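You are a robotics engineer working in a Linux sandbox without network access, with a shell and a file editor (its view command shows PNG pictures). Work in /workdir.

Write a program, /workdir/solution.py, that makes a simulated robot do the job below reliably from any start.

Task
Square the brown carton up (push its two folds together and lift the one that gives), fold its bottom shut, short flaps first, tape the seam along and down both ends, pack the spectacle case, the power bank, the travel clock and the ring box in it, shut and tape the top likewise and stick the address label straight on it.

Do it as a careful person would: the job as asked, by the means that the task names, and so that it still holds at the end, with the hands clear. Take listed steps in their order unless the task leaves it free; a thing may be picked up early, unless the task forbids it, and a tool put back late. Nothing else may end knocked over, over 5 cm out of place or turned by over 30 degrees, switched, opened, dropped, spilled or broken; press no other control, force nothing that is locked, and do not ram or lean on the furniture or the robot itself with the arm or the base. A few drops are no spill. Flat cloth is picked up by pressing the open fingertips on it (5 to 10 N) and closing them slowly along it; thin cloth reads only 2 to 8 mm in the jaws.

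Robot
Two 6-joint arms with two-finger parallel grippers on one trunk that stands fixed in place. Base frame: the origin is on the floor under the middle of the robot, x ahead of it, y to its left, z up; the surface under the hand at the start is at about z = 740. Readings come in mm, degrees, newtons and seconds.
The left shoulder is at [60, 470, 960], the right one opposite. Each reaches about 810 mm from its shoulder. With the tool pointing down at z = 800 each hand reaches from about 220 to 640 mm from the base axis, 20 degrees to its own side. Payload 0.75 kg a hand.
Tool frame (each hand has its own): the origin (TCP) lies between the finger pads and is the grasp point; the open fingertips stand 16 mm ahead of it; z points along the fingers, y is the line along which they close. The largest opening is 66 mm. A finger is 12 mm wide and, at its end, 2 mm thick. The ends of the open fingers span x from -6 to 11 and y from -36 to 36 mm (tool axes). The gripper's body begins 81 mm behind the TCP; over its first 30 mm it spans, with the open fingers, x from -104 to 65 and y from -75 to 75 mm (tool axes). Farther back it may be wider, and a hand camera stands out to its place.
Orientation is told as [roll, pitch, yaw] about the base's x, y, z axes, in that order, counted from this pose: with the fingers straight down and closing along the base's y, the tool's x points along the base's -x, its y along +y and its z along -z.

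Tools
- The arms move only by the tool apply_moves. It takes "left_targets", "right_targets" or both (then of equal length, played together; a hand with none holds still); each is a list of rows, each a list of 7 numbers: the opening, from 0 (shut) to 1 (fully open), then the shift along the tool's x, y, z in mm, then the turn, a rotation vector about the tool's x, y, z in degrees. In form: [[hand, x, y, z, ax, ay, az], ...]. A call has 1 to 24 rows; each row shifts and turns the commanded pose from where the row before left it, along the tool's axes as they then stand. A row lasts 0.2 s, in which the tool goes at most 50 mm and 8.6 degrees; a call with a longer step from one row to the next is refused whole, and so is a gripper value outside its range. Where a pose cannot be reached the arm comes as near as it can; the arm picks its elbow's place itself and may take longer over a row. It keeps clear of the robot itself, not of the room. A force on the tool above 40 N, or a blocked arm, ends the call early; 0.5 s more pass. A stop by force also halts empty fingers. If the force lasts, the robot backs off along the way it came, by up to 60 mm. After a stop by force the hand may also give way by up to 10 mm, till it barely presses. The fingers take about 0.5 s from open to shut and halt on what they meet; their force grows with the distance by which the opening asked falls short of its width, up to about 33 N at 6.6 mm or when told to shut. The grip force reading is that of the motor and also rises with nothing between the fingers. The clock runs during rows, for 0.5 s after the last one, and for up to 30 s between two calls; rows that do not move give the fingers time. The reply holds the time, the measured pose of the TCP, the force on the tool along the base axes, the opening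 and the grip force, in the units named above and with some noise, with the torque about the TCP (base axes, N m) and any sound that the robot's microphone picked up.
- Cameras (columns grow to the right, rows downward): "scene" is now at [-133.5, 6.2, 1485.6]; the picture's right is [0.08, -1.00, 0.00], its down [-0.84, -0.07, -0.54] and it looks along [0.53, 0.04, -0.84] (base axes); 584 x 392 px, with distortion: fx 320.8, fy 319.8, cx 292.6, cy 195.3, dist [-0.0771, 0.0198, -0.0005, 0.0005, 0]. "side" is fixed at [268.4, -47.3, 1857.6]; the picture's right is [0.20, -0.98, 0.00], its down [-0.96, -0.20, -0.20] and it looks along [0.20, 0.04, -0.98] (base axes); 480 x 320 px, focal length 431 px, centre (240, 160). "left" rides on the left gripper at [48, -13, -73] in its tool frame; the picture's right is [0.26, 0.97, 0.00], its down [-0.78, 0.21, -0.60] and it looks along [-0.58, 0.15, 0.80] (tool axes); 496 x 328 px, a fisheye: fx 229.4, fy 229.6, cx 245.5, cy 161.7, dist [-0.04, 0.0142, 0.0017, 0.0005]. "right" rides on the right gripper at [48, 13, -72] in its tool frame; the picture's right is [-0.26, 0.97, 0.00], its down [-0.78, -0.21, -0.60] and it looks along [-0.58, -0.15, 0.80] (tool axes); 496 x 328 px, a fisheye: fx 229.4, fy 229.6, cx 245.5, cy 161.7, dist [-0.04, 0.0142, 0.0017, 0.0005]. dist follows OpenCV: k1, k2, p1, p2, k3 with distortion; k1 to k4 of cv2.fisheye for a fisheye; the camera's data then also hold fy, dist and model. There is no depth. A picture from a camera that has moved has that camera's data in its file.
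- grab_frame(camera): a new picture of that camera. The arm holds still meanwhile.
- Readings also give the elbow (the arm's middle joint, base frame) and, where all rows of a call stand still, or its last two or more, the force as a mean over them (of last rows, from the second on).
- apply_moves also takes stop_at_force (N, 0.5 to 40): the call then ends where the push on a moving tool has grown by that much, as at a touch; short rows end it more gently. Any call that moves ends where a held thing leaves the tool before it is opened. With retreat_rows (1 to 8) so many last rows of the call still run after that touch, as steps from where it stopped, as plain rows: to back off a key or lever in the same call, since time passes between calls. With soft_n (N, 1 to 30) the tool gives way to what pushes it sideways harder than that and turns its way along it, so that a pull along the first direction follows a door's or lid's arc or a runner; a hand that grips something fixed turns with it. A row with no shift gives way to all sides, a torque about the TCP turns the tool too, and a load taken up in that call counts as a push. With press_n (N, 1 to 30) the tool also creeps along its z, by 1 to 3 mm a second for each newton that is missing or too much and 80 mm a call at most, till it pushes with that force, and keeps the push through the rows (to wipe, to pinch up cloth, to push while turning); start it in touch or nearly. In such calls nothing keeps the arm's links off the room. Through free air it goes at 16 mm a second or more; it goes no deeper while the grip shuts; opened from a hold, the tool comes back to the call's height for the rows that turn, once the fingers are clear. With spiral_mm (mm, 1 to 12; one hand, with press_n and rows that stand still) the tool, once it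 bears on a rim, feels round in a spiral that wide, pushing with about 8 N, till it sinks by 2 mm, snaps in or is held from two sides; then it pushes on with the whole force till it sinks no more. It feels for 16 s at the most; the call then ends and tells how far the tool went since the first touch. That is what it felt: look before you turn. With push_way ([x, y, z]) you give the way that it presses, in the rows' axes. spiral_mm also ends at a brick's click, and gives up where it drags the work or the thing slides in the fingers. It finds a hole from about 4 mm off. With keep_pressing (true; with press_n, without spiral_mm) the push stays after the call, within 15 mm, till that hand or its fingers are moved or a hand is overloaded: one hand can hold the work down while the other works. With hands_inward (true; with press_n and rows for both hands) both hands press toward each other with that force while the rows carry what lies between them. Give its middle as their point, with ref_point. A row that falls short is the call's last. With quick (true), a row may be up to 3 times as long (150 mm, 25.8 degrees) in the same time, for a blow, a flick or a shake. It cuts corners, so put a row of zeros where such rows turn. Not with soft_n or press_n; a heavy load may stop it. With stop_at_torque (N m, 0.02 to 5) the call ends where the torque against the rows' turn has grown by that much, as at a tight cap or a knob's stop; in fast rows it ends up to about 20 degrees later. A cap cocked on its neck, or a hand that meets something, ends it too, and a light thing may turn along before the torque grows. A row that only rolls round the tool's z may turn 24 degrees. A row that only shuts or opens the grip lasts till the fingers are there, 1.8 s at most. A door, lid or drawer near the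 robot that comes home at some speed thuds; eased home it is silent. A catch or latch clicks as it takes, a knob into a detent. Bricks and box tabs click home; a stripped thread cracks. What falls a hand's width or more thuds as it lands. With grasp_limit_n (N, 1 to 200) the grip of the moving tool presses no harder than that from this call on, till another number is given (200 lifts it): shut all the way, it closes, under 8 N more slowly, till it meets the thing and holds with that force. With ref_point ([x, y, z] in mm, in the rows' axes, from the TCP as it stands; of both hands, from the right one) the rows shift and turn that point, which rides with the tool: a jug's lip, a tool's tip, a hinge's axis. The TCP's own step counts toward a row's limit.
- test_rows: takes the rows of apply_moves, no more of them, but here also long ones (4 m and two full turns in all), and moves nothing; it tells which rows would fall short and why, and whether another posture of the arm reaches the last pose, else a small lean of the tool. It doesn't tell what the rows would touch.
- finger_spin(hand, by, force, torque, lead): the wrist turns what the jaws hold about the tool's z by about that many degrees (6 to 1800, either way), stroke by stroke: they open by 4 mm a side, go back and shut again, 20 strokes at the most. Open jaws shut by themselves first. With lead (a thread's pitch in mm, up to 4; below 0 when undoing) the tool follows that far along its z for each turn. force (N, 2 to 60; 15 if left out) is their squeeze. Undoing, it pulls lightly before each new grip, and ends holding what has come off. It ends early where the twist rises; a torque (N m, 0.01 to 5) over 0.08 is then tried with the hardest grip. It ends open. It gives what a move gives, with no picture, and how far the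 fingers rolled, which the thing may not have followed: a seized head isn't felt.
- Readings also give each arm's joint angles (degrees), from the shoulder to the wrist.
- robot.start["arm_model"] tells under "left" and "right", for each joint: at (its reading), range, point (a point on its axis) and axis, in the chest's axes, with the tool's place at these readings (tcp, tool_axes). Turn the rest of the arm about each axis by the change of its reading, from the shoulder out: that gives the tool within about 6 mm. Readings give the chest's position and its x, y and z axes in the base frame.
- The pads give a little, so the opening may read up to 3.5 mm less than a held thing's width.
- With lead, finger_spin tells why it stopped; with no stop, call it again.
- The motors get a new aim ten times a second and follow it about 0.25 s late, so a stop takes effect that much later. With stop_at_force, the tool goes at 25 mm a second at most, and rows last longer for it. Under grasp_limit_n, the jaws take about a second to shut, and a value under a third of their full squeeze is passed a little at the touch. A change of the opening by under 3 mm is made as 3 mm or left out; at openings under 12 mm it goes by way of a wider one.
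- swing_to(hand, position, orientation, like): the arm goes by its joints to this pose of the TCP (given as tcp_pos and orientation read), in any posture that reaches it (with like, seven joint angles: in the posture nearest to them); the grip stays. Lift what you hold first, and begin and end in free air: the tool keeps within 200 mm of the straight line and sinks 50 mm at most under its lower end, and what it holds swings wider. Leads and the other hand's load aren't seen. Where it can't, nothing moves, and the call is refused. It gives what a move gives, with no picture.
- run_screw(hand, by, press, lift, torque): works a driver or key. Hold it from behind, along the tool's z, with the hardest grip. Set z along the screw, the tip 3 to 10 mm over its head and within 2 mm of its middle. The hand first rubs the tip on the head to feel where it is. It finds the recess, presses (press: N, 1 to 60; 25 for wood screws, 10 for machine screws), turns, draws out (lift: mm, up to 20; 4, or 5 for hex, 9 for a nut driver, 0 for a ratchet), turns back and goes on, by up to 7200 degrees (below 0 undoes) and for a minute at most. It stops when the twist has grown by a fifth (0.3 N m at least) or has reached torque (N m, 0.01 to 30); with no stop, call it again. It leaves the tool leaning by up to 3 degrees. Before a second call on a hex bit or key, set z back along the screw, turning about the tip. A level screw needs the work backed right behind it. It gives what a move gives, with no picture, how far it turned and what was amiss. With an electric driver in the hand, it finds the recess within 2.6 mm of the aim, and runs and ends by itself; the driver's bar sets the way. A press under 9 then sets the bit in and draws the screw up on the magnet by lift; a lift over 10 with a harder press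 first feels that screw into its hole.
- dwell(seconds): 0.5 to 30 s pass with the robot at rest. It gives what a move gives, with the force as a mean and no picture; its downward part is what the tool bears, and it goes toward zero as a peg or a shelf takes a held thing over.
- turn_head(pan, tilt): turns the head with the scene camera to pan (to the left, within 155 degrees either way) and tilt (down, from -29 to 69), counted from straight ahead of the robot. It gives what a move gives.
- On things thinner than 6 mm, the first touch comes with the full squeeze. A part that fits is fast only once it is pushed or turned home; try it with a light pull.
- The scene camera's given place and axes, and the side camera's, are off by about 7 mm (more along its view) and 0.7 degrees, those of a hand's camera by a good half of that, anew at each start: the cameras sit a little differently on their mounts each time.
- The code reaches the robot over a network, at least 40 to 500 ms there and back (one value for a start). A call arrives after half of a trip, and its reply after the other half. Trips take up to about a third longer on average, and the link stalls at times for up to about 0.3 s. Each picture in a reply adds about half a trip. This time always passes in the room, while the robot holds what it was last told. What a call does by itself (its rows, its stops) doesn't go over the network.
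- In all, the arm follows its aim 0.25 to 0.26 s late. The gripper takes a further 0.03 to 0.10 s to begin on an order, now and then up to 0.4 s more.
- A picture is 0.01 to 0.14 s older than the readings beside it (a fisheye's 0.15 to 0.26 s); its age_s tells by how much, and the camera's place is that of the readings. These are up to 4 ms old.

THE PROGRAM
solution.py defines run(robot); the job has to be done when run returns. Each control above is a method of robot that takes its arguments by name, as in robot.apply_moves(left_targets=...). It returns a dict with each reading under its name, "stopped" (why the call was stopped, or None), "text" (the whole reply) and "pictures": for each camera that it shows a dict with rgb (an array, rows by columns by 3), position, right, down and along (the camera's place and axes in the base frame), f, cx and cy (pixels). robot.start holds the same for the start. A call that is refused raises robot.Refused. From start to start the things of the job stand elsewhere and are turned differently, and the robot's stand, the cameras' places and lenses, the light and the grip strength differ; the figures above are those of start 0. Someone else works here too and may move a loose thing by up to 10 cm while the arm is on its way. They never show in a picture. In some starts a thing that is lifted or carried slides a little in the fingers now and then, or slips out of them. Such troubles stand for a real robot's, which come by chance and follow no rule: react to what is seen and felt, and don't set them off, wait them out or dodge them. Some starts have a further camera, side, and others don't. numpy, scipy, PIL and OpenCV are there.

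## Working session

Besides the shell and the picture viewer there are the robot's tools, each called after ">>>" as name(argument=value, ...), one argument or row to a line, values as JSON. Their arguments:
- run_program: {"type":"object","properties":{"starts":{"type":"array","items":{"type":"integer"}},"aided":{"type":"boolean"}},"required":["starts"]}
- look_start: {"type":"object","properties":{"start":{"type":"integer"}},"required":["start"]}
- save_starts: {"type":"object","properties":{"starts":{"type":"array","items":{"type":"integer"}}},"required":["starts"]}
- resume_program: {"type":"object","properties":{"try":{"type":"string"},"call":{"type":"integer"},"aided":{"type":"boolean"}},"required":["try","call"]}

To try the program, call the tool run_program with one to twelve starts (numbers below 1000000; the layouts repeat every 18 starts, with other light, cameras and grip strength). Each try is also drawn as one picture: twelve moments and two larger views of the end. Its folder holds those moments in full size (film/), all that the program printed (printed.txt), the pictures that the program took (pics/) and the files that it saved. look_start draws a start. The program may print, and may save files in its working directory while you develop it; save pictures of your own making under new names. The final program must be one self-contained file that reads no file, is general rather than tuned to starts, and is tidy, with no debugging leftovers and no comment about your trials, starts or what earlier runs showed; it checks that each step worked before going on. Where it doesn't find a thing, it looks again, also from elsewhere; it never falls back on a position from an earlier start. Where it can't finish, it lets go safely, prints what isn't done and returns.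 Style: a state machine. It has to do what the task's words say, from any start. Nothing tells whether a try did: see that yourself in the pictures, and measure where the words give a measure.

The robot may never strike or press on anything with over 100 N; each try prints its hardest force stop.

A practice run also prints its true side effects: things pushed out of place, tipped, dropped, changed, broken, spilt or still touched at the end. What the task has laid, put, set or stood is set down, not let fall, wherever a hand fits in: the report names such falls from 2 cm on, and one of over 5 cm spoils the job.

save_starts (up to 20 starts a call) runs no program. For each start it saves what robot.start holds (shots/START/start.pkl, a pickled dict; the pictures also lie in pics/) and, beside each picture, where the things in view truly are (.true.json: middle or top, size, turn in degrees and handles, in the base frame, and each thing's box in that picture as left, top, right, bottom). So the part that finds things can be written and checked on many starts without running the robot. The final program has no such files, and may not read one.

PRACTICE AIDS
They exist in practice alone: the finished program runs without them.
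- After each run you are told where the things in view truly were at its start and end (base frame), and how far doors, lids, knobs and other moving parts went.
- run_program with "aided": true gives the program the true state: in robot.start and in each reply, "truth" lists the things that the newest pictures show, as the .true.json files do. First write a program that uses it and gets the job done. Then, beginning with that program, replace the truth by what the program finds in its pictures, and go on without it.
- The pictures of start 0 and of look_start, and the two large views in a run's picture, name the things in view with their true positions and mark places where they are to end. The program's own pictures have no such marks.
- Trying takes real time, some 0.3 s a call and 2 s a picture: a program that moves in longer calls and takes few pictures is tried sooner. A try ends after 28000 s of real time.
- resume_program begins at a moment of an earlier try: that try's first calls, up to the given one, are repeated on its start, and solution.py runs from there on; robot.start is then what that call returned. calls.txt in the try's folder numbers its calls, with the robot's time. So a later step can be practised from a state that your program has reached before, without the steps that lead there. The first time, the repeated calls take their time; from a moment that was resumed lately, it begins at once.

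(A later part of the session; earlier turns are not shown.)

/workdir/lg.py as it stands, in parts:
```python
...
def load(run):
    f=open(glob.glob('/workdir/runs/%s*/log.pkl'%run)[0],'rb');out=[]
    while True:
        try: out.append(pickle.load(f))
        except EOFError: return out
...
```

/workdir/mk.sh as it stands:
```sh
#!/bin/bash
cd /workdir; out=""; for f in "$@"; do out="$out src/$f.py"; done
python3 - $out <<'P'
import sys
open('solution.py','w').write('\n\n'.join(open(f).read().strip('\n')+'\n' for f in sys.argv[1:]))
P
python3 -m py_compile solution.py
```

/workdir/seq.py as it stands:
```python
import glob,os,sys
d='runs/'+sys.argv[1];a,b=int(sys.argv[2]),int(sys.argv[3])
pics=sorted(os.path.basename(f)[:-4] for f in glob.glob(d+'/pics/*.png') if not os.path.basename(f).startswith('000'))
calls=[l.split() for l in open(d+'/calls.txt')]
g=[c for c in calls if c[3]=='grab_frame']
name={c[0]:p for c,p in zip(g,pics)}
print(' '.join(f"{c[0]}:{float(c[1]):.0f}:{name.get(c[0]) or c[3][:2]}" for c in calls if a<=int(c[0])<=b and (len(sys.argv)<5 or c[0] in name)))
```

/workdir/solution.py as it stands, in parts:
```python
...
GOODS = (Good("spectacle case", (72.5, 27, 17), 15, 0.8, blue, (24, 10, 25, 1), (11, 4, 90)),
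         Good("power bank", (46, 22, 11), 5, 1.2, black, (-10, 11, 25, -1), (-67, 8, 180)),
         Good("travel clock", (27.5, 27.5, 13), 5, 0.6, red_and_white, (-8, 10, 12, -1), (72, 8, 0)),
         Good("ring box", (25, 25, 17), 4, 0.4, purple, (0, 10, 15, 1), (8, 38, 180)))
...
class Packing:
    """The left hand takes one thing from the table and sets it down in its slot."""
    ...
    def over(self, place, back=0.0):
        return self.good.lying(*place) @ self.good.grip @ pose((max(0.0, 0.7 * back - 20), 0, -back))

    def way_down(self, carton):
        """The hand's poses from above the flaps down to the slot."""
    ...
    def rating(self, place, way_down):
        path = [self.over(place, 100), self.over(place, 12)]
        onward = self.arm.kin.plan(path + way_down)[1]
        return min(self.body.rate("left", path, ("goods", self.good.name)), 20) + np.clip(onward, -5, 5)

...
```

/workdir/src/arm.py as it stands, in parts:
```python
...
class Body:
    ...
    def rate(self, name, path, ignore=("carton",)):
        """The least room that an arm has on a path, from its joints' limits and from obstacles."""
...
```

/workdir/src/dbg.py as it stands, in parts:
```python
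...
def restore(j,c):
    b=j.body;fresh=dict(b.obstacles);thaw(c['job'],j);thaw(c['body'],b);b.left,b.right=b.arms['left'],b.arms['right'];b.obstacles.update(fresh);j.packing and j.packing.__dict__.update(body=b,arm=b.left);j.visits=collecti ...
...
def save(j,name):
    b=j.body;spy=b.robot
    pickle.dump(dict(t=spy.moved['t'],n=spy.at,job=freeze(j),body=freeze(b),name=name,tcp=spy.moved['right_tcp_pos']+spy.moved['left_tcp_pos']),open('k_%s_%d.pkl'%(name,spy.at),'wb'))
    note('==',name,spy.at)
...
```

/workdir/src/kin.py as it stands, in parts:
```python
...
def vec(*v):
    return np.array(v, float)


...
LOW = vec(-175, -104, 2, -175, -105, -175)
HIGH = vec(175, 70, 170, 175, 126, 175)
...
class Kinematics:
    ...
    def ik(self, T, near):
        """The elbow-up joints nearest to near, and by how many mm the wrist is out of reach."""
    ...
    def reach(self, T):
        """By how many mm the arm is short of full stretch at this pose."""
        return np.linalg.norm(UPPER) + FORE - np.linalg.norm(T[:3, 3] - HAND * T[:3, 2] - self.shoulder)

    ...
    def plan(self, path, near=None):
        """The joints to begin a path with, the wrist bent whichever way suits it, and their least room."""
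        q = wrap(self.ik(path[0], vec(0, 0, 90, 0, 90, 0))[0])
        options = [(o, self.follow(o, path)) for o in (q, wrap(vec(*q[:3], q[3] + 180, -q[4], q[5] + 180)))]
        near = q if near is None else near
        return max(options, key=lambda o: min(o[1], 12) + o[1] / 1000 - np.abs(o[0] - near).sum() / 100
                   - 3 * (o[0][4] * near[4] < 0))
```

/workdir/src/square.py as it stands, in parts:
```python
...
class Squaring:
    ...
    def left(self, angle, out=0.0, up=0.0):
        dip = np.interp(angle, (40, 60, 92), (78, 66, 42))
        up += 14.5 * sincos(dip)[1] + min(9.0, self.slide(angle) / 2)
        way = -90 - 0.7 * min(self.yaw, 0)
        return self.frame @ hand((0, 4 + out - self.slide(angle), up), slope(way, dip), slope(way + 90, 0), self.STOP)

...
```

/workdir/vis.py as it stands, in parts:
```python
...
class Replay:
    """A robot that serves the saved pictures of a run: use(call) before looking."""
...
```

View /workdir/runs/106_start5003/film.png

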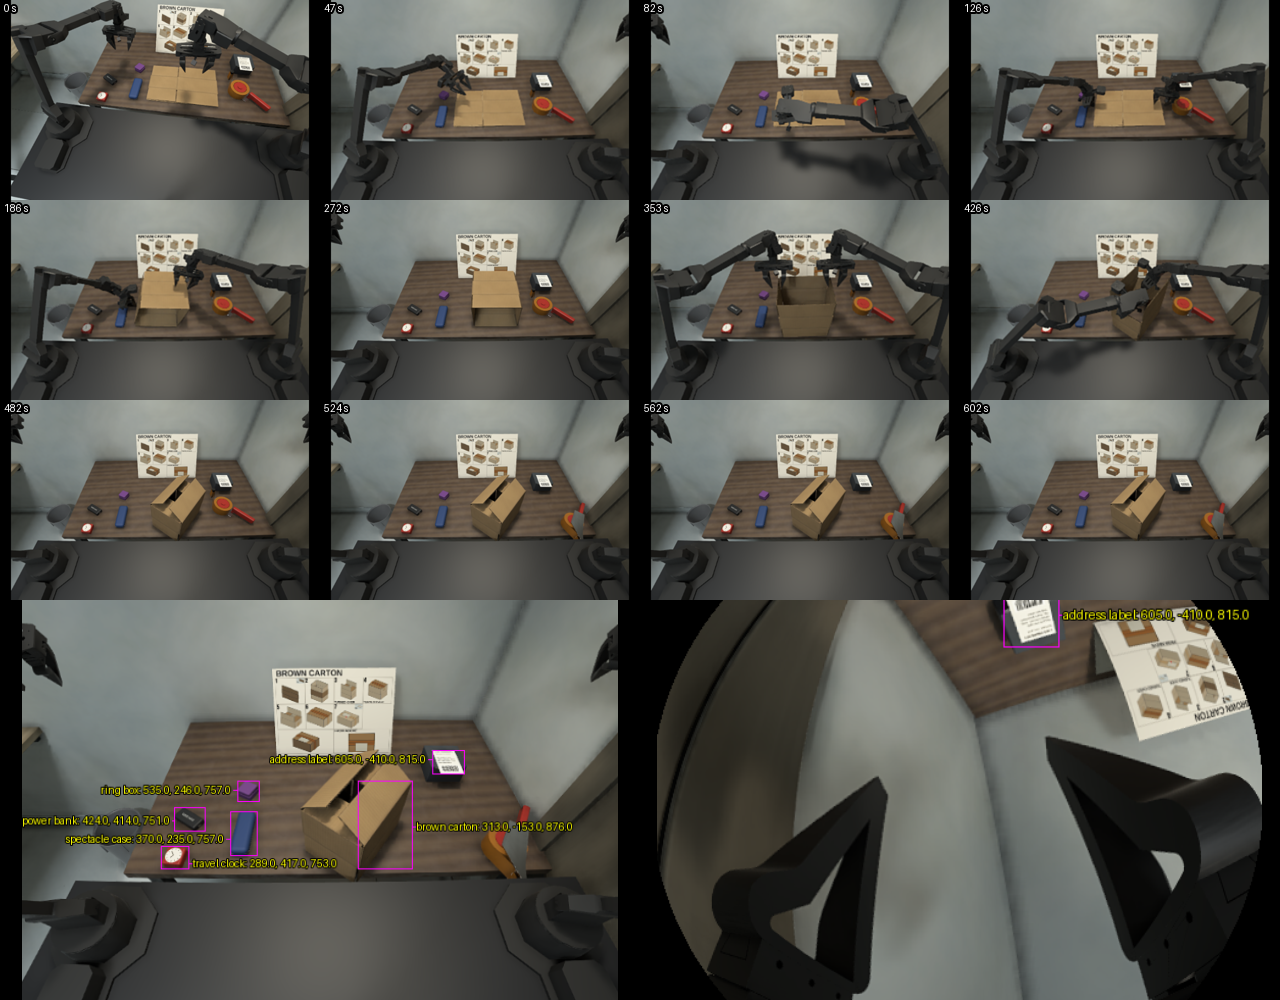

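View /workdir/runs/106_start114/film.png

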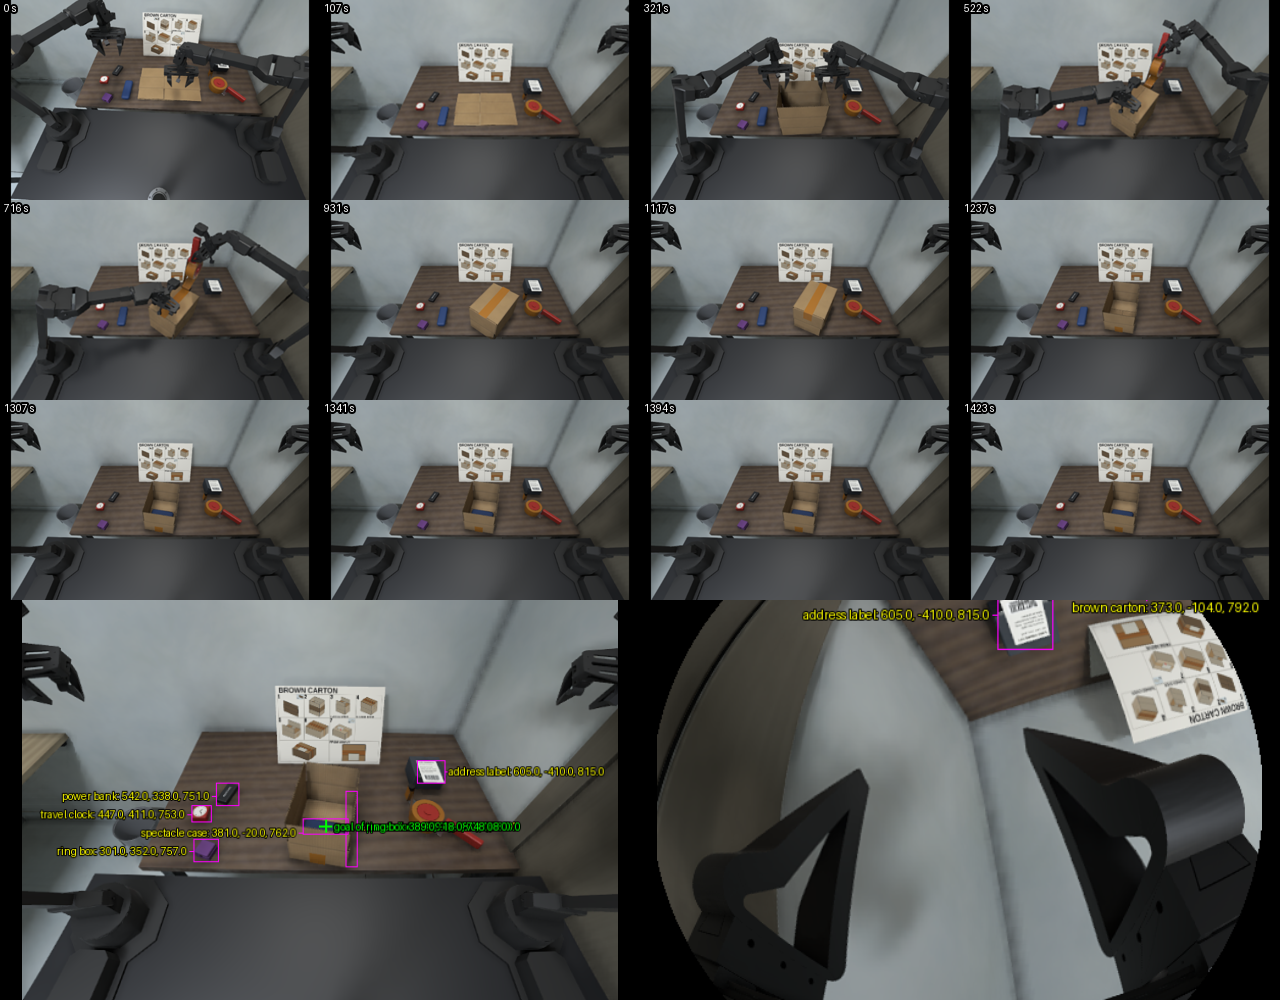

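```bash
cd /workdir && cp -r src src_bak5 && ./b.sh whole && cat b.sh && cat lg.py | head -30 && python3 - <<'E'
from PIL import Image
d='runs/106_start5003/pics/'
W=Image.new('RGB',(1240,660))
for i,p in enumerate(('260_right','271_right')):
    W.paste(Image.open(d+p+'.png').convert('RGB'),(0,i*330))
W.paste(Image.open(d+'268_scene.png').convert('RGB').crop((340,130,540,310)).resize((733,660),Image.LANCZOS),(500,0))
W.save('v/f.png')
E
```

```text
#!/bin/bash
cd /workdir; ./mk.sh kin cam $(cat parts.txt) dbg $1
import pickle,sys,glob,numpy as np
def load(run):
    f=open(glob.glob('/workdir/runs/%s*/log.pkl'%run)[0],'rb');out=[]
    while True:
        try: out.append(pickle.load(f))
        except EOFError: return out
if __name__=='__main__':
    np.set_printoptions(precision=1,suppress=True,linewidth=200)
    for n,k,a,r in load(sys.argv[1]):
        if int(sys.argv[2])<=n<=int(sys.argv[3]) and k!='grab_frame':
            print(n,k,*[(h[0],len(a.get(h+'_targets',[])),r[h+'_tcp_pos'],r[h+'_contact_force'],r[h+'_width'],r[h+'_joint angles'] if sys.argv[5:] else '') for h in('left','right') if h[0] in sys.argv[4]],r['stopped'] or '')
```

View /workdir/v/f.png

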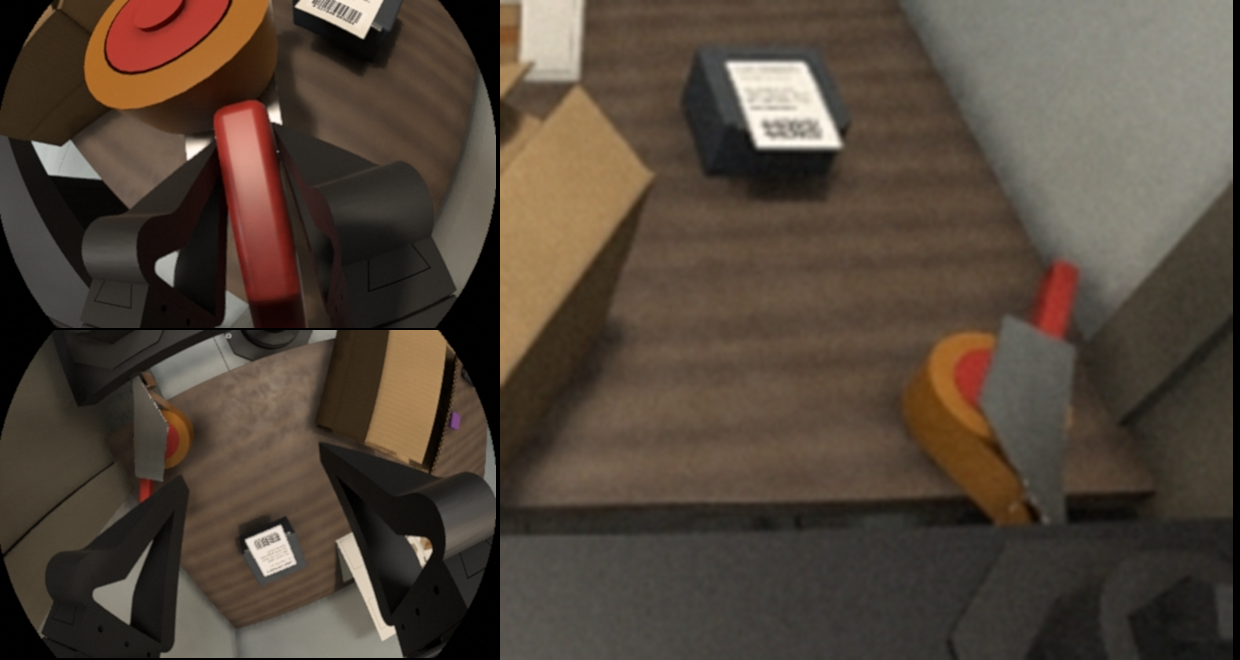

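>>> run_program(
  starts=[114,5003],
)

```text
start 114: the program ran to its end; ended at 898 s after 413 calls; force stops 5, the hardest at 40 N; side effects: none; picture: runs/107_start114/film.png
truly, at the start (base frame, mm): spectacle case middle [370.0, 235.0, 757.0], turned -2.0 degrees; brown carton inside top [400.0, 45.0, 828.0], turned -90.0 degrees; power bank middle [542.0, 338.0, 751.0], turned -18.0 degrees; travel clock middle [447.0, 411.0, 753.0], turned -180.0 degrees; ring box middle [301.0, 352.0, 757.0], turned -109.0 degrees; address label middle [605.0, -410.0, 815.0], turned -90.0 degrees; brown carton back bottom flap middle [351.0, -125.0, 752.0], turned to 0.0 degrees (shut 90.0, open 0.0); brown carton front bottom flap middle [351.0, 45.0, 742.0], turned to 0.0 degrees (shut 90.0, open 0.0); brown carton back wall middle [445.0, -125.0, 752.0], turned to 178.0 degrees (shut 90.0, open 0.0); brown carton left bottom flap middle [355.0, 80.0, 749.0], turned to 0.0 degrees (shut 90.0, open 0.0); brown carton left wall middle [445.0, 80.0, 749.0], turned to 2.0 degrees (shut 90.0, open 0.0); brown carton back top flap middle [539.0, -125.0, 752.0], turned to 0.0 degrees (shut 90.0, open 0.0); brown carton front top flap middle [539.0, 45.0, 742.0], turned to 0.0 degrees (shut 90.0, open 0.0); brown carton left top flap middle [535.0, 80.0, 749.0], turned to 0.0 degrees (shut 90.0, open 0.0); red tape gun middle [411.0, -396.0, 769.0], turned 45.0 degrees
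truly, at the end (base frame, mm): brown carton middle [373.0, -102.0, 792.0], turned 169.0 degrees; spectacle case middle [379.0, -14.0, 762.0], turned -102.0 degrees; brown carton inside top [390.0, -17.0, 748.0], turned 169.0 degrees; power bank middle [542.0, 338.0, 751.0], turned -18.0 degrees; travel clock middle [447.0, 411.0, 753.0], turned -180.0 degrees; ring box middle [301.0, 352.0, 757.0], turned -109.0 degrees; address label middle [605.0, -410.0, 815.0], turned -90.0 degrees
truly, parts that move: brown carton back bottom flap turns from 90 (shut) to 0 (open) degrees: 0 at the start, 0 to 90.3 on the way, 90 at the end; brown carton front bottom flap turns from 90 (shut) to 0 (open) degrees: 0 at the start, 0 to 90.3 on the way, 90 at the end; brown carton back wall turns from 90 (shut) to 0 (open) degrees: 178 at the start, 45 to 178 on the way, 91.4 at the end; brown carton left bottom flap turns from 90 (shut) to 0 (open) degrees: 0 at the start, -1 to 148.3 on the way, 89.8 at the end; brown carton left wall turns from 90 (shut) to 0 (open) degrees: 2 at the start, 2 to 135 on the way, 88.6 at the end; brown carton back top flap turns from 90 (shut) to 0 (open) degrees: 0 at the start, 0 to 1.6 on the way, 0.4 at the end; brown carton front top flap turns from 90 (shut) to 0 (open) degrees: 0 at the start, -0.3 to 1.5 on the way, 0.2 at the end; brown carton left top flap turns from 90 (shut) to 0 (open) degrees: 0 at the start, 0 to 0 on the way, -0 at the end
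FAILED take_good: an arm was stopped 350
FAILED take_good: an arm was stopped 367
FAILED take_good: an arm was stopped 387
FAILED take_good: an arm was stopped 407
['pack the power bank', 'pack the travel clock', 'pack the ring box', 'fold the top shut', 'tape the top', 'stick the label on straight']

start 5003: the program ran to its end; ended at 1511 s after 688 calls; force stops 0; side effects: none; picture: runs/107_start5003/film.png
truly, at the start (base frame, mm): brown carton middle [445.0, 45.0, 742.0], turned -90.0 degrees; spectacle case middle [370.0, 235.0, 757.0], turned -2.0 degrees; brown carton inside top [400.0, 45.0, 828.0], turned -90.0 degrees; power bank middle [424.0, 414.0, 751.0], turned -122.0 degrees; travel clock middle [289.0, 417.0, 753.0], turned -5.0 degrees; ring box middle [535.0, 246.0, 757.0], turned 152.0 degrees; address label middle [605.0, -410.0, 815.0], turned -90.0 degrees; brown carton back bottom flap middle [351.0, -125.0, 752.0], turned to 0.0 degrees (shut 90.0, open 0.0); brown carton left wall middle [445.0, 80.0, 749.0], turned to 2.0 degrees (shut 90.0, open 0.0); brown carton left top flap middle [535.0, 80.0, 749.0], turned to 0.0 degrees (shut 90.0, open 0.0); brown carton front bottom flap middle [351.0, 45.0, 742.0], turned to 0.0 degrees (shut 90.0, open 0.0); brown carton left bottom flap middle [355.0, 80.0, 749.0], turned to 0.0 degrees (shut 90.0, open 0.0); brown carton back wall middle [445.0, -125.0, 752.0], turned to 178.0 degrees (shut 90.0, open 0.0); brown carton front top flap middle [539.0, 45.0, 742.0], turned to 0.0 degrees (shut 90.0, open 0.0); brown carton back top flap middle [539.0, -125.0, 752.0], turned to 0.0 degrees (shut 90.0, open 0.0); red tape gun middle [411.0, -396.0, 769.0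], turned 45.0 degrees
truly, at the end (base frame, mm): brown carton middle [311.0, -156.0, 792.0], turned 142.0 degrees; spectacle case middle [358.0, -81.0, 762.0], turned -128.0 degrees; brown carton inside top [363.0, -87.0, 748.0], turned 142.0 degrees; power bank middle [418.0, -129.0, 758.0], turned 142.0 degrees; travel clock middle [307.0, -44.0, 760.0], turned 52.0 degrees; ring box middle [361.0, -84.0, 796.0], turned 52.0 degrees; address label middle [333.0, -121.0, 845.0], turned -128.0 degrees
truly, parts that move: brown carton back bottom flap turns from 90 (shut) to 0 (open) degrees: 0 at the start, 0 to 90.4 on the way, 90 at the end; brown carton left wall turns from 90 (shut) to 0 (open) degrees: 2 at the start, 2 to 135 on the way, 89.9 at the end; brown carton left top flap turns from 90 (shut) to 0 (open) degrees: 0 at the start, -0.1 to 143.8 on the way, 89.8 at the end; brown carton front bottom flap turns from 90 (shut) to 0 (open) degrees: 0 at the start, 0 to 90.4 on the way, 90 at the end; brown carton left bottom flap turns from 90 (shut) to 0 (open) degrees: 0 at the start, -0.5 to 147.9 on the way, 89.7 at the end; brown carton back wall turns from 90 (shut) to 0 (open) degrees: 178 at the start, 45 to 178 on the way, 90.1 at the end; brown carton front top flap turns from 90 (shut) to 0 (open) degrees: 0 at the start, -0.1 to 90.3 on the way, 89.9 at the end; brown carton back top flap turns from 90 (shut) to 0 (open) degrees: 0 at the start, -0.5 to 90.3 on the way, 90.1 at the end
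FAILED tape: an arm was stopped 531
done
```

```bash
cd /workdir && python3 lg.py 107_start5003 522 533 r; echo; python3 lg.py 107_start114 340 351 l j; head -c 2500 runs/107_start114/notes.txt; grep -n -B1 -A3 "FAILED" runs/107_start5003/notes.txt | cut -c1-200
```

```text
522 apply_moves ('r', 6, [391.6, -444.9, 815.6], [-1.8, 1.9, -1.7], 65.6, '') 
523 dwell ('r', 0, [391.8, -444.9, 815.7], [-1.3, 2.1, -2.4], 65.6, '') 
525 apply_moves ('r', 10, [392.2, -446.4, 770.0], [-1.4, 0.0, -2.8], 65.6, '') 
526 apply_moves ('r', 6, [392.9, -446.3, 770.7], [-1.8, 0.7, -0.6], 21.8, '') 
527 apply_moves ('r', 10, [393.7, -445.4, 811.7], [0.5, 1.4, -4.3], 21.8, '') 
528 apply_moves ('r', 9, [395.2, -444.4, 900.8], [-1.0, 1.4, -6.8], 21.8, '') 
529 dwell ('r', 0, [395.2, -444.5, 900.8], [0.8, 0.0, -7.2], 21.8, '') 
531 apply_moves ('r', 24, [468.6, -424.4, 949.0], [-0.5, 0.3, -0.7], 0.0, '') stopped in row 8 (right hand): the held thing left the tool; the commanded pose is now the measured one
532 apply_moves ('r', 0, [468.6, -424.4, 949.0], [0.3, 0.5, -0.2], 0.0, '') 
533 apply_moves ('r', 3, [466.5, -425.3, 944.0], [-0.2, 0.3, -2.1], 66.0, '') 

343 apply_moves ('l', 24, [546.2, 335.7, 873.4], [7.9, -2.9, 0.2], 64.4, [16.0, 56.6, 0.0, 36.9, -1.6, 109.7, -5.7]) 
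344 apply_moves ('l', 3, [546.1, 335.8, 873.3], [6.6, -2.4, 0.9], 64.4, [16.0, 56.6, 0.0, 36.9, -1.6, 109.7, -5.7]) 
345 dwell ('l', 0, [546.1, 335.8, 873.3], [1.7, -1.3, 0.9], 64.4, [16.0, 56.6, 0.0, 36.9, -1.5, 109.6, -5.7]) 
347 apply_moves ('l', 8, [560.4, 329.8, 817.9], [-20.2, 5.8, 1.3], 64.4, [16.1, 65.7, 0.0, 29.4, -1.2, 107.7, -5.1]) 
348 dwell ('l', 0, [561.2, 330.0, 820.1], [-20.2, 5.9, -0.1], 64.4, [16.1, 65.8, 0.0, 28.9, -1.2, 107.9, -5.1]) 
350 apply_moves ('l', 6, [571.5, 327.5, 814.3], [13.2, -4.3, -0.8], 64.4, [15.9, 68.1, 0.0, 24.7, -1.0, 107.5, -4.8]) stopped in row 6 (left hand): the force on the tool passed its limit at 40 N (the readings are from after the stop); the commanded pose is now the measured one
351 apply_moves ('l', 3, [573.0, 327.0, 818.2], [3.4, -0.9, 0.8], 64.4, [15.9, 67.9, 0.0, 24.2, -1.0, 107.6, -4.8]) 
    fit scene [431.5 -32.4  -0.5  -8.7] 0.97/91
    fit scene [431.5 -32.4  -0.5  -8.5] 0.97/91
    fit scene [441.5 -38.4   0.1   3.1] 1.02/1144
    fit scene [442.4 -38.5   0.2   1.6] 1.00/96
  see lying 442 -39 0 2 0 0 0 0
== square 51
    fit scene [442.4 -38.6  -0.    1.7] 0.99/84
    fit scene [442.5 -25.4   0.7  25.1] 0.96/97
    fit scene [442.5 -25.4   0.7  25. ] 0.96/97
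    fit scene [442.5 -25.4   0.7  25.1] 0.96/97
  see lying 443 -25 1 25 0 0 -1 0
== square 74
    fit scene [442.5 -25.4   0.7  24.9] 0.85/75
    fit scene [445.5 -72.1  -0.6  95. ] 0.74/76
    fit scene [445.5 -71.9  -0.5  94.8] 0.76/78
    fit scene [445.4 -73.   -0.7  95.6] 0.78/81
  see lying 445 -73 -1 96 0 0 0 0
== square 101
== stand 101
    fit scene [445.9 -73.7  -0.1  96. ] 0.72/42
    fit scene [501.3  -6.    1.3  87.5] 0.85/85
  see lying 501 -6 1 87 0 0 0 0
== stand 117
    fit scene [501.1  -3.6   1.7  85.6] 0.76/53
    fit scene [333.2 -15.1  92.3  91.1] 0.76/90
  see inverted 333 -15 92 91 0 2 0 0
== stand 133
== fold_short 133
    fit scene [333.  -13.   92.7  90.1] 0.91/96
    fit scene [361.4 -84.4 143.3  91.6] 0.89/120
  see inverted 361 -84 143 92 0 0 0 -1
== fold_short 147
    fit scene [361.8 -84.2 143.1  91.6] 0.91/68
    fit scene [361.9 -86.5 143.7  90.3] 0.80/122
  see inverted 362 -87 144 90 0 87 -2 87
== fold_long 164
    fit scene [362.7 -86.2 143.1  90.4] 0.78/109
    fit scene [360.6 -87.8 143.4  91.2] 0.86/114
  see inverted 361 -88 143 91 53 88 53 87
== take_gun 184
    fit scene [ 357.7 -472.9   44.8] 0.94/79
    fit right [ 355.  -469.7   45. ] 0.82/169
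    fit right [ 355.4 -469.8   45.1] 0.84/201
    fit right [ 2.  -3.  -3.1] 0.50/54
    fit right [ 2.1 -3.1  8.8] 0.48/52
== tape 200
    fit right [ 1.1  0.1 -8.2] 0.74/80
    fit right [ 3.6 -2.5  0.7] 0.74/80
    fit scene [360.7 -87.5 143.1  91.3] 0.89/65
#216 [-148  -52  -37] [-147  -51] 0.0
#217 [-137  -52  -37] [-136  -53] 0.0
#218 [-136  -52  -37] [-134  -52] 0.0
#219 [-134  -52  -37] [-128  -51] 0.5
#220 [-128  -50  -37] [-124  -52] 1.1
#221 [-124  -30  -37] [-123  -35] 1.1 rip
#222 [-123  -10  -37] [-123  -11] 1.1 rip
#223 [-123    6  -37] [-123    5] 1.1 rip
#224 [-137    5  -37] [-137    5] 0.2
#226 [-113   20    5] [-113   20] 0.0
#227 [-113   13    5] [-114   15] 0.0 rip
#228 [-20  13   8] [-20  15] 0.0 rip rip
#234 [120  13  12] [120  15] 0.0 rip rip rip rip
#235 [121  13  25] [123  15] 0.0
#237 [132  -7  62] [137  -2] 0.0
#238 [136  -8  62] [135  -3] 0.2
#239 [135 -10  62] [129
```

```bash
cd /workdir && cat src/cal.py
```

```text
# ---- Calibration on the flat carton ----

# Joint angles from which a hand's camera overlooks the middle of the table.
LOOKOUTS = [(93, 16, 114, -84, 60, -117), (84, 46, 67, -54, 105, -15), (78, 43, 54, -21, 88, 78),
            (31, 20, 108, 85, 26, 136), (29, 39, 73, 57, 80, 89), (18, 41, 67, 44, 104, -38)]
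FINGER_CORNER = vec(8.5, 34, 16)
# A grid of x and y over the table.
PLAN = np.stack(np.meshgrid(np.arange(150, 900, 3.0), np.arange(-650, 650, 3.0), indexing="ij"), -1)


def from_above(picture, image, z):
    """An image of that picture laid out on the grid PLAN at this height."""
    pixels = picture.project(np.dstack([PLAN, np.full(PLAN.shape[:2], z)]))
    return sample(image, pixels), sample(picture.clear, pixels) > 0.99


def locate(view, boxes, z, yaws, allowed=True):
    """Where, at this height, the boxes' footprint stands out best in a view: x, y, yaw and the contrast."""
    likeness, shown = from_above(*view, z)
    reach = int(max(np.linalg.norm(F[:2, 3]) + np.linalg.norm(half[:2]) for F, half in boxes) / 3) + 9
    grid = np.stack(np.meshgrid(*[np.arange(-reach, reach + 1) * 3.0] * 2, [0], indexing="ij"), -1)[:, :, 0]
    best = []
    for yaw in yaws:
        out = np.min([gap((grid @ rot(Z, yaw)).reshape(-1, 3), *box) for box in boxes], 0).reshape(grid.shape[:2])
        inside, round_it = out < 0, (out > 9) & (out < 22)
        kernel = inside / inside.sum() - round_it / round_it.sum()
        score = cv2.filter2D(likeness * shown, -1, kernel, borderType=cv2.BORDER_CONSTANT) * allowed
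        best.append((score.max(), *PLAN.reshape(-1, 2)[score.argmax()], yaw))
    return np.roll(max(best), -1)


def lying(x, y, heading, shear):
    """The frame of the carton as it lies on its front wall; heading is the way its top points."""
    return pose((x, y, TABLE + 4 + 85 * sincos(shear)[0]), rot(Z, heading) @ np.column_stack([Y, Z, X]))


def against_card(body, picture):
    """A picture's redness, yellowness and lightness, counted from those of the card."""
    return np.moveaxis(tint(picture) - body.card[picture.camera], 2, 0)


def card_view(body, picture):
    return picture, ramp(against_card(body, picture)[1], -0.18, -0.07)


def card_level(picture, frame):
    """The flat carton's tint at some points of this picture."""
    pixels = picture.project(apply(frame, [(x, 6, z) for x in range(-150, 151, 30) for z in range(-90, 91, 30)]))
    return sample(tint(picture), pixels[None])[0][picture.shows(pixels)]


def find_flat(body):
    """Where the flat carton lies, as x, y and heading, and the picture that shows it."""
    picture = body.look("scene")
    yellow = tint(picture)[..., 1]
    above, shown = from_above(picture, yellow, TABLE + 8)
    yellow -= np.median(above[shown & (np.abs(PLAN - (500, 0)) < (220, 500)).all(2)])
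    view = picture, ramp(yellow, 0.07, 0.14) * ramp(-yellow, -0.45, -0.35)
    start = locate(view, [(np.eye(4), vec(136, 205, 1))], TABLE + 8, range(-90, 90, 4))[:3]
    body.card["scene"] = np.median(card_level(picture, lying(*start, 2)), 0)
    fit = Fit(lambda x: (placed(lying(*x[:3], 2), carton_plates(2)), [picture.given @ pose(x[3] * Z)]),
              [card_view(body, picture)], (*start, 0), (20, 20, 5, 12))
    if fit.share < 0.6:
        raise Failed("the flat carton is not in sight")
    return fit.x[:3], picture


def fingertip(pictures, side):
    """The pixel of a fingertip's corner, which stays dark in all pictures of its hand's camera."""
    first, corner = pictures[0], FINGER_CORNER * (1, side, 1)
    expected, beyond = first.project([corner, corner + (2, 0, 4)], first.given)
    grid = expected + np.stack(np.meshgrid(*[np.arange(-25, 25, 0.25)] * 2), -1)
    patch = sample(np.max([p.rgb[..., 0] for p in pictures], axis=0).astype(np.float32), grid)
    dark = grid[patch <= np.percentile(patch, (3, 60)) @ (0.7, 0.3) + 0.5]
    ahead = dark @ unit(beyond - expected)
    return dark[ahead > ahead.max() - 0.5].mean(0)


def calibrate(body):
    """Finds the arms' and the cameras' errors from views of the flat carton and of the fingertips."""
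    start, scene = find_flat(body)
    pictures = {name: [] for name in SIDE}
    for name, own in pictures.items():
        for q in LOOKOUTS:
            body.travel(**{name: vec(*q)})
            own.append(body.look(name))
        body.withdraw(name)
        body.card[name] = np.percentile(np.concatenate([card_level(p, lying(*start, 2)) for p in own]), 55, 0)
    if np.abs(find_flat(body)[0] - start).max() > 2:
        raise Failed("the carton was moved meanwhile")
    plates, first = carton_plates(2), {"left": 9, "right": 26}
    tips = {name: [fingertip(own, side) for side in (-1, 1)] for name, own in pictures.items()}

    def model(x):
        cameras = [scene.given @ nudge(x[3:9])]
        for name, own in pictures.items():
            errors = x[first[name]:]
            kin = Kinematics(name, errors[12:17])
            cameras += [kin.fk(p.angles + errors[:6]) @ p.given @ nudge(errors[6:12]) for p in own]
        return placed(shifted(lying(*x[:3], 2), 0.7 * Z), plates), cameras

    def tip_misses(x):
        return np.tile([own[0].project(FINGER_CORNER * [(1, -1, 1), (1, 1, 1)],
                                       own[0].given @ nudge(x[first[name] + 6:])) - tips[name]
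                        for name, own in pictures.items()], 15).ravel()

    arm_spread = [0.7, 0.4, 0.4, 2, 2, 2.5, 4, 4, 5, 0.3, 0.3, 0.3, 1, 1, 1, 0.15, 0.15]
    fit = Fit(model, [card_view(body, p) for p in [scene] + pictures["left"] + pictures["right"]],
              np.r_[start, np.zeros(40)], [20, 20, 3, 7, 7, 10, 0.7, 0.7, 0.7] + 2 * arm_spread,
              (32, 32, 20, 12, 6, 3, 3), tip_misses)
    if fit.share < 0.6:
        raise Failed("the views of the carton do not agree")
    body.head = nudge(fit.x[3:9])
    for name, arm in body.arms.items():
        arm.adjust(fit.x[first[name]:])
    return fit.x[:3]
```

```bash
cd /workdir && grep -n "def plan" -B32 -A26 src/kin.py | cut -d- -f2- ; grep -n "def rate" -A14 src/arm.py | cut -d- -f2-; sed -n 1,62p src/goods.py
```

```text
        M = (self.tilt @ rot(Z, a0) @ rot(Y, a1 + a2 - 90)).T @ T[:3, :3] @ FLANGE.T
        a4 = math.degrees(math.acos(np.clip(M[0, 0], -1, 1)))
        a3 = math.degrees(math.atan2(M[1, 0], -M[2, 0]))
        a5 = math.degrees(math.atan2(M[0, 1], M[0, 2]))
        options = [vec(a0, a1, a2, a3, a4, a5), vec(a0, a1, a2, a3 + 180, -a4, a5 + 180)]
        options = [near + wrap(o * self.sign - near) for o in options]
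        return min(options, key=lambda o: np.abs(o - near).sum()), short

    def lifted(self, q, up, back):
        """These joints with the wrist raised and drawn toward the shoulder."""
        T, joints, _ = self.chain(q)
        out = unit((joints[3] - self.shoulder) * vec(1, 1, 0))
        raised = self.ik(shifted(T, up * Z - back * out), q)[0]
        return np.r_[raised[:2], np.clip(raised[2], 30, 162), q[3:]]

    def reach(self, T):
        """By how many mm the arm is short of full stretch at this pose."""
        return np.linalg.norm(UPPER) + FORE - np.linalg.norm(T[:3, 3] - HAND * T[:3, 2] - self.shoulder)

    def room(self, q, T):
        """How far, in degrees or mm, these joints are from a limit, full stretch or a straight wrist."""
        return min(self.reach(T), abs(q[4]), *(q - LOW), *(HIGH - q))

    def follow(self, q, path):
        """The least room on the way through these poses, starting from the joints q."""
        least = self.room(q, path[0])
        for A, B in zip(path, path[1:]):
            for T in (blend(A, B, s) for s in np.linspace(0, 1, 2 + int(distance(A, B) / 30))[1:]):
                q = self.ik(T, q)[0]
                least = min(least, self.room(q, T))
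        return least

181:    def plan(self, path, near=None):
        """The joints to begin a path with, the wrist bent whichever way suits it, and their least room."""
        q = wrap(self.ik(path[0], vec(0, 0, 90, 0, 90, 0))[0])
        options = [(o, self.follow(o, path)) for o in (q, wrap(vec(*q[:3], q[3] + 180, -q[4], q[5] + 180)))]
        near = q if near is None else near
        return max(options, key=lambda o: min(o[1], 12) + o[1] / 1000 - np.abs(o[0] - near).sum() / 100
                   - 3 * (o[0][4] * near[4] < 0))
268:    def rate(self, name, path, ignore=("carton",)):
        """The least room that an arm has on a path, from its joints' limits and from obstacles."""
        arm = self.arms[name]
        q, room = arm.kin.plan(path)
        for T in path if room > 0 else ():
            q = arm.kin.ik(T, q)[0]
            room = min(room, self.clearance(arm, q, ignore) + 5)
        return room

    def clearance(self, arm, q, ignore=(), floor=TABLE):
        """The least distance from an arm with these joints to the things it has to keep off."""
        T, joints, axes = arm.kin.chain(q)
        forearm = np.vstack([np.linspace(joints[3], joints[2], 6) - 30 * Z, joints[3] + 38 * SIDE[arm.name] * Y])
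        behind_elbow = joints[2] + 100 * np.cross(unit(joints[2] - joints[1]), axes[1])
        points = np.vstack([apply(T, np.vstack([HAND_POINTS, *arm.held])), forearm, behind_elbow])
# ---- Packing ----

class Good:
    """A thing to pack: its shape, the colour that tells it, how it is held and its slot in the carton.

    The hold is the grip's place along it, its height, tilt and flip; the slot is x, height and yaw.
    """

    def __init__(self, name, half, radius, weight, colour, hold, slot):
        self.name, self.half, self.weight, self.colour = name, vec(*half), weight, colour
        self.boxes = [(np.eye(4), self.half - 0.55 * radius * (1 - axis)) for axis in np.eye(3)]
        self.turns = range(0, 360, 90 if half[0] == half[1] else 180)
        along, height, tilt, flip = hold
        self.grip = hand((along, 0, height), slope(0, 90 - tilt), flip * Y, (0, 0, 0))
        self.slot = pose((slot[0], 0, slot[1] + half[2] - 52.5), rot(Z, slot[2]))

    def views(self, body, picture):
        return [(picture, self.colour(*against_card(body, picture)))]

    def lying(self, x, y, yaw):
        return pose((x, y, TABLE + self.half[2]), rot(Z, yaw))


def blue(red, yellow, light):
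    return ramp(-yellow, 0.38, 0.55) * ramp(-red, 0.1, 0.25)


def black(red, yellow, light):
    return ramp(-red - yellow, 0.32, 0.44) * ramp(yellow, -0.62, -0.5) * ramp(-light, -0.1, 0.2)


def red_and_white(red, yellow, light):
    frame, dial = ramp(red, 0.15, 0.35) * ramp(yellow, -0.62, -0.5), ramp(light, 0.1, 0.3) * ramp(-yellow, 0.1, 0.2)
    patches = cv2.findContours((frame > 0.5).astype(np.uint8), cv2.RETR_EXTERNAL, cv2.CHAIN_APPROX_SIMPLE)[0]
    inside = cv2.drawContours(np.zeros_like(frame), [cv2.convexHull(patch) for patch in patches], -1, 1, -1)
    return np.max([frame, dial, cv2.erode(inside, np.ones((3, 3)))], 0)


def purple(red, yellow, light):
    return ramp(-yellow, 0.42, 0.65) * ramp(red, -0.1, 0.05)


GOODS = (Good("spectacle case", (72.5, 27, 17), 15, 0.8, blue, (24, 10, 25, 1), (11, 4, 90)),
         Good("power bank", (46, 22, 11), 5, 1.2, black, (-10, 11, 25, -1), (-67, 8, 180)),
         Good("travel clock", (27.5, 27.5, 13), 5, 0.6, red_and_white, (-8, 10, 12, -1), (72, 8, 0)),
         Good("ring box", (25, 25, 17), 4, 0.4, purple, (0, 10, 15, 1), (8, 38, 180)))
ON_TABLE = (np.abs(PLAN - (470, 330)) < (260, 310)).all(2)


def see_good(body, good, picture, area):
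    """Where a thing lies in an area of the grid PLAN, as x, y and yaw; None if the picture does not show it."""
    views, yaws = good.views(body, picture), range(0, good.turns[1], 10)
    *start, contrast = locate(views[0], good.boxes[:1], TABLE + 1.5 * good.half[2], yaws, area)
    reaches = (4, 3, 3) if picture.camera == "scene" else (16, 8, 4, 3)
    fit = Fit(lambda x: (placed(good.lying(*x), good.boxes), None), views, start, (6, 6, 12), reaches)
    return fit.x if contrast > 0.3 else None


class Packing:
    """The left hand takes one thing from the table and sets it down in its slot."""

    def __init__(self, body, good):
```

```bash
cd /workdir && cat > q1.py <<'E'
from vis import *
import lg
R=Replay('107_start114')
f=sorted(glob.glob(R.dir+'/k_take_good_*.pkl'),key=lambda f:int(f[:-4].split('_')[-1]))
c=pickle.load(open(f[1],'rb'));restore(R.j,c);j=R.j
good=GOODS[1];P=Packing(j.body,good);wd=P.way_down(j.carton);kin=j.body.left.kin
for t in good.turns:
    p=vec(542,338,-18+t);path=[P.over(p,100),P.over(p,50),P.over(p,12)]
    q,room=kin.plan(path)
    print(t,'rating',round(P.rating(p,wd),1),'rate',round(j.body.rate('left',path,('goods',good.name)),1),'onward',round(kin.plan(path+wd)[1],1),[ (kin.ik(T,q)[0].round(),round(kin.reach(T))) for T in path[::2]])
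print(LOW,HIGH)
# free-air force against elbow angle
rows=[]
for d in glob.glob('runs/09*_start*')+glob.glob('runs/107*'):
    if not glob.glob(d+'/log.pkl'): continue
    for n,k,a,r in lg.load(d[5:]):
        if k=='apply_moves':
            for h in('left','right'):
                if h+'_targets' in a and r[h+'_width']>60: rows.append((r[h+'_joint angles'][3],np.linalg.norm(r[h+'_contact_force'])))
rows=np.array(rows)
for lo in range(15,70,5):
    m=(rows[:,0]>=lo)&(rows[:,0]<lo+5)
    if m.any(): print(lo,m.sum(),np.percentile(rows[m,1],(50,95,100)).round(1))
E
python3 q1.py; python3 seq.py 106_start114 216 262; grep -n "^class Taping" -A95 src/tape.py | cut -d- -f2-
```

```text
0 rating -5.0 rate -0.0 onward -28.3 [(array([ 15.,  20., 103.,   3.,  32., 175.]), 186), (array([ 15.,  32., 108.,   5.,  15., 172.]), 205)]
180 rating -2.7 rate -1.4 onward -1.4 [(array([ 16.,  61.,  28.,  -1., 116.,  -2.]), 7), (array([ 16.,  71.,  27.,  -1., 106.,  -2.]), 6)]
[-175. -104.    2. -175. -105. -175.] [175.  70. 170. 175. 126. 175.]
15 9 [20.2 22.8 23.2]
20 116 [20.  27.9 30.9]
25 22 [14.1 24.2 39.4]
30 16 [17.4 23.7 24.7]
35 18 [13.7 24.4 25.3]
40 29 [15.3 23.4 24.1]
45 66 [11.4 22.3 25.1]
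50 236 [ 9.4 19.8 25.9]
55 388 [10.1 19.8 27.4]
60 841 [ 9.6 18.2 27.5]
65 1157 [ 9.1 16.4 25.7]
216:492:248_scene 217:494:ap 218:496:ap 219:497:ap 220:499:ap 221:500:ap 222:501:ap 223:503:ap 224:505:ap 225:506:ap 226:507:ap 227:509:ap 228:511:ap 229:513:ap 230:515:ap 231:517:ap 232:522:ap 233:528:ap 234:529:ap 235:530:ap 236:532:ap 237:536:ap 238:541:ap 239:542:ap 240:544:ap 241:546:ap 242:551:ap 243:552:ap 244:556:ap 245:562:ap 246:565:ap 247:567:ap 248:569:ap 249:571:ap 250:574:ap 251:575:ap 252:581:ap 253:583:ap 254:587:ap 255:592:ap 256:598:ap 257:603:ap 258:607:ap 259:608:dw 260:608:295_right 261:610:ap 262:616:ap
8:class Taping:
    """The left hand keeps the flaps and the carton down while the right one rolls the gun along the seam."""

    WALL = 136.5
    # The roller's way in the rim's frame as x, z and the handle's lean, to choose the arm's posture by.
    COURSE = ((-168, -30, -25), (-146, -52, -38), (-136, 4, -38), (-113, 20, 5), (120, 13, 12), (134, 1, 60),
              (136, -54, 60), (165, -52, 30), (175, 40, 10))

    def __init__(self, body, carton, gun):
        self.body, self.rim, self.gun, self.width = body, carton.rim, gun, body.right.width

    def at(self, x, z, lean):
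        return gun_at(self.rim, x, z, lean) @ inv(self.body.right.grasp)

    def astride(self, up):
        return self.rim @ hand((78, 0, 4.5 + up), slope(180, 70), -Y)

    def beside(self, up):
        return self.rim @ hand((52, -68 - 0.3 * up, 4.5 + up), slope(100, 67), slope(10, 0))

    def along(self, x, z):
        return self.rim[:3, :3] @ vec(x, 0, z)

    def lean(self, side, leans):
        """The first of these leans at an end wall that leaves the arm some reach."""
        for lean in leans:
            if self.body.right.kin.reach(self.at(side * self.WALL, 0, lean)) > 14:
                break
        return lean

    def hover(self):
        body = self.body
        body.left.carry()
        body.travel(rate=35, right=[self.at(*place) for place in self.COURSE])
        if abs(self.gun.droop()) > 20:
            raise Failed("the tape gun has turned in the hand")
        self.width = body.right.width
        body.travel(grip={"left": 1}, left=[self.astride(75), self.astride(0)])

    def hold(self):
        """Presses both long flaps down with the open fingers astride the seam."""
        body = self.body
        body.move(left=self.astride(50), speed=60, settle=2)
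        for up, force in ((30, 3), (12, 7), (0, 11), (0, 16)):
            body.left.push = -force * Z
            body.move(left=self.astride(up), speed=25, rest=1)

    def step_aside(self):
        """Takes the left hand out of the way of the gun, on to one flap."""
        body = self.body
        body.left.push = np.zeros(3)
        between = shifted(self.astride(40), self.rim[:3, :3] @ (20, -90, 0))
        body.move(left=[self.astride(0), self.astride(25), between, self.beside(35), self.beside(8)], speed=70, turn=40)
        body.move(left=self.beside(0), speed=10, rest=0)
        body.left.push = -15 * Z
        body.move(left=self.beside(0), rest=4)

    def pried(self):
        """By how much the gun, twisting under a push on its roller, has pried the jaws apart."""
        return max(0.0, self.body.right.width - self.width)

    def roller(self, side=-1):
        """Where the roller is read to be, and how far the gun's twist has taken it from there to one side."""
        arm = self.body.right
        gun = inv(self.rim) @ arm.T @ arm.grasp
        return apply(gun, ROLLER)[::2], 12.5 * self.pried() * side * np.sign(gun[0, 1]) * gun[:3:2, 1]

    def roll(self, *places, push=(0, 0), speed=30, rest=1):
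        """Rolls through these places with this push, which the left hand answers."""
        body = self.body
        body.right.push, body.left.push = self.along(*push), self.along(-0.7 * push[0], -16)
        body.move(left=body.left.goal, right=[self.at(*place) for place in places], speed=speed, turn=20, rest=rest)
        self.gun.check()

    def wall(self, side, stages):
        """Presses the roller on an end wall and rolls it through these heights and leans, feeling for the wall."""
        x, slack = side * self.WALL, 0.0
        for (z, lean), force in [(stages[0], 4)] + [(stage, 8) for stage in stages[:1] + stages]:
            self.roll((x, z + slack, lean), push=(-side * force, 0), speed=20, rest=2)
            read, twist = self.roller(side)
            x, slack = read[0] + side * 12 * max(0.0, self.pried() - 1.5), slack + 0.7 * (z - read[1] - twist[1])
            if lean < stages[0][1] and self.body.heard[-1:] == ["snap"]:
                return
            if abs(read[0] + twist[0] - side * self.WALL) > 30:
                raise Failed("the roller did not meet the wall")

    def climb(self, lean):
        """Takes the roller from the first wall over the edge and presses it on the flaps."""
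        x, z = -113, 20
        self.roll((-137, 5, lean), speed=20)
        self.roll((-135, 16, -24), (-125, z, -8), (x, z, 5), speed=20)
        for _ in range(4):
            behind = -113 - sum(self.roller())[0]
            if behind < 4:
                return self.roll((x, 13, 5), push=(0, -10), speed=15, rest=3)
            x, z = x + min(behind, 12), z + 5 * (self.pried() > 0.8)
```

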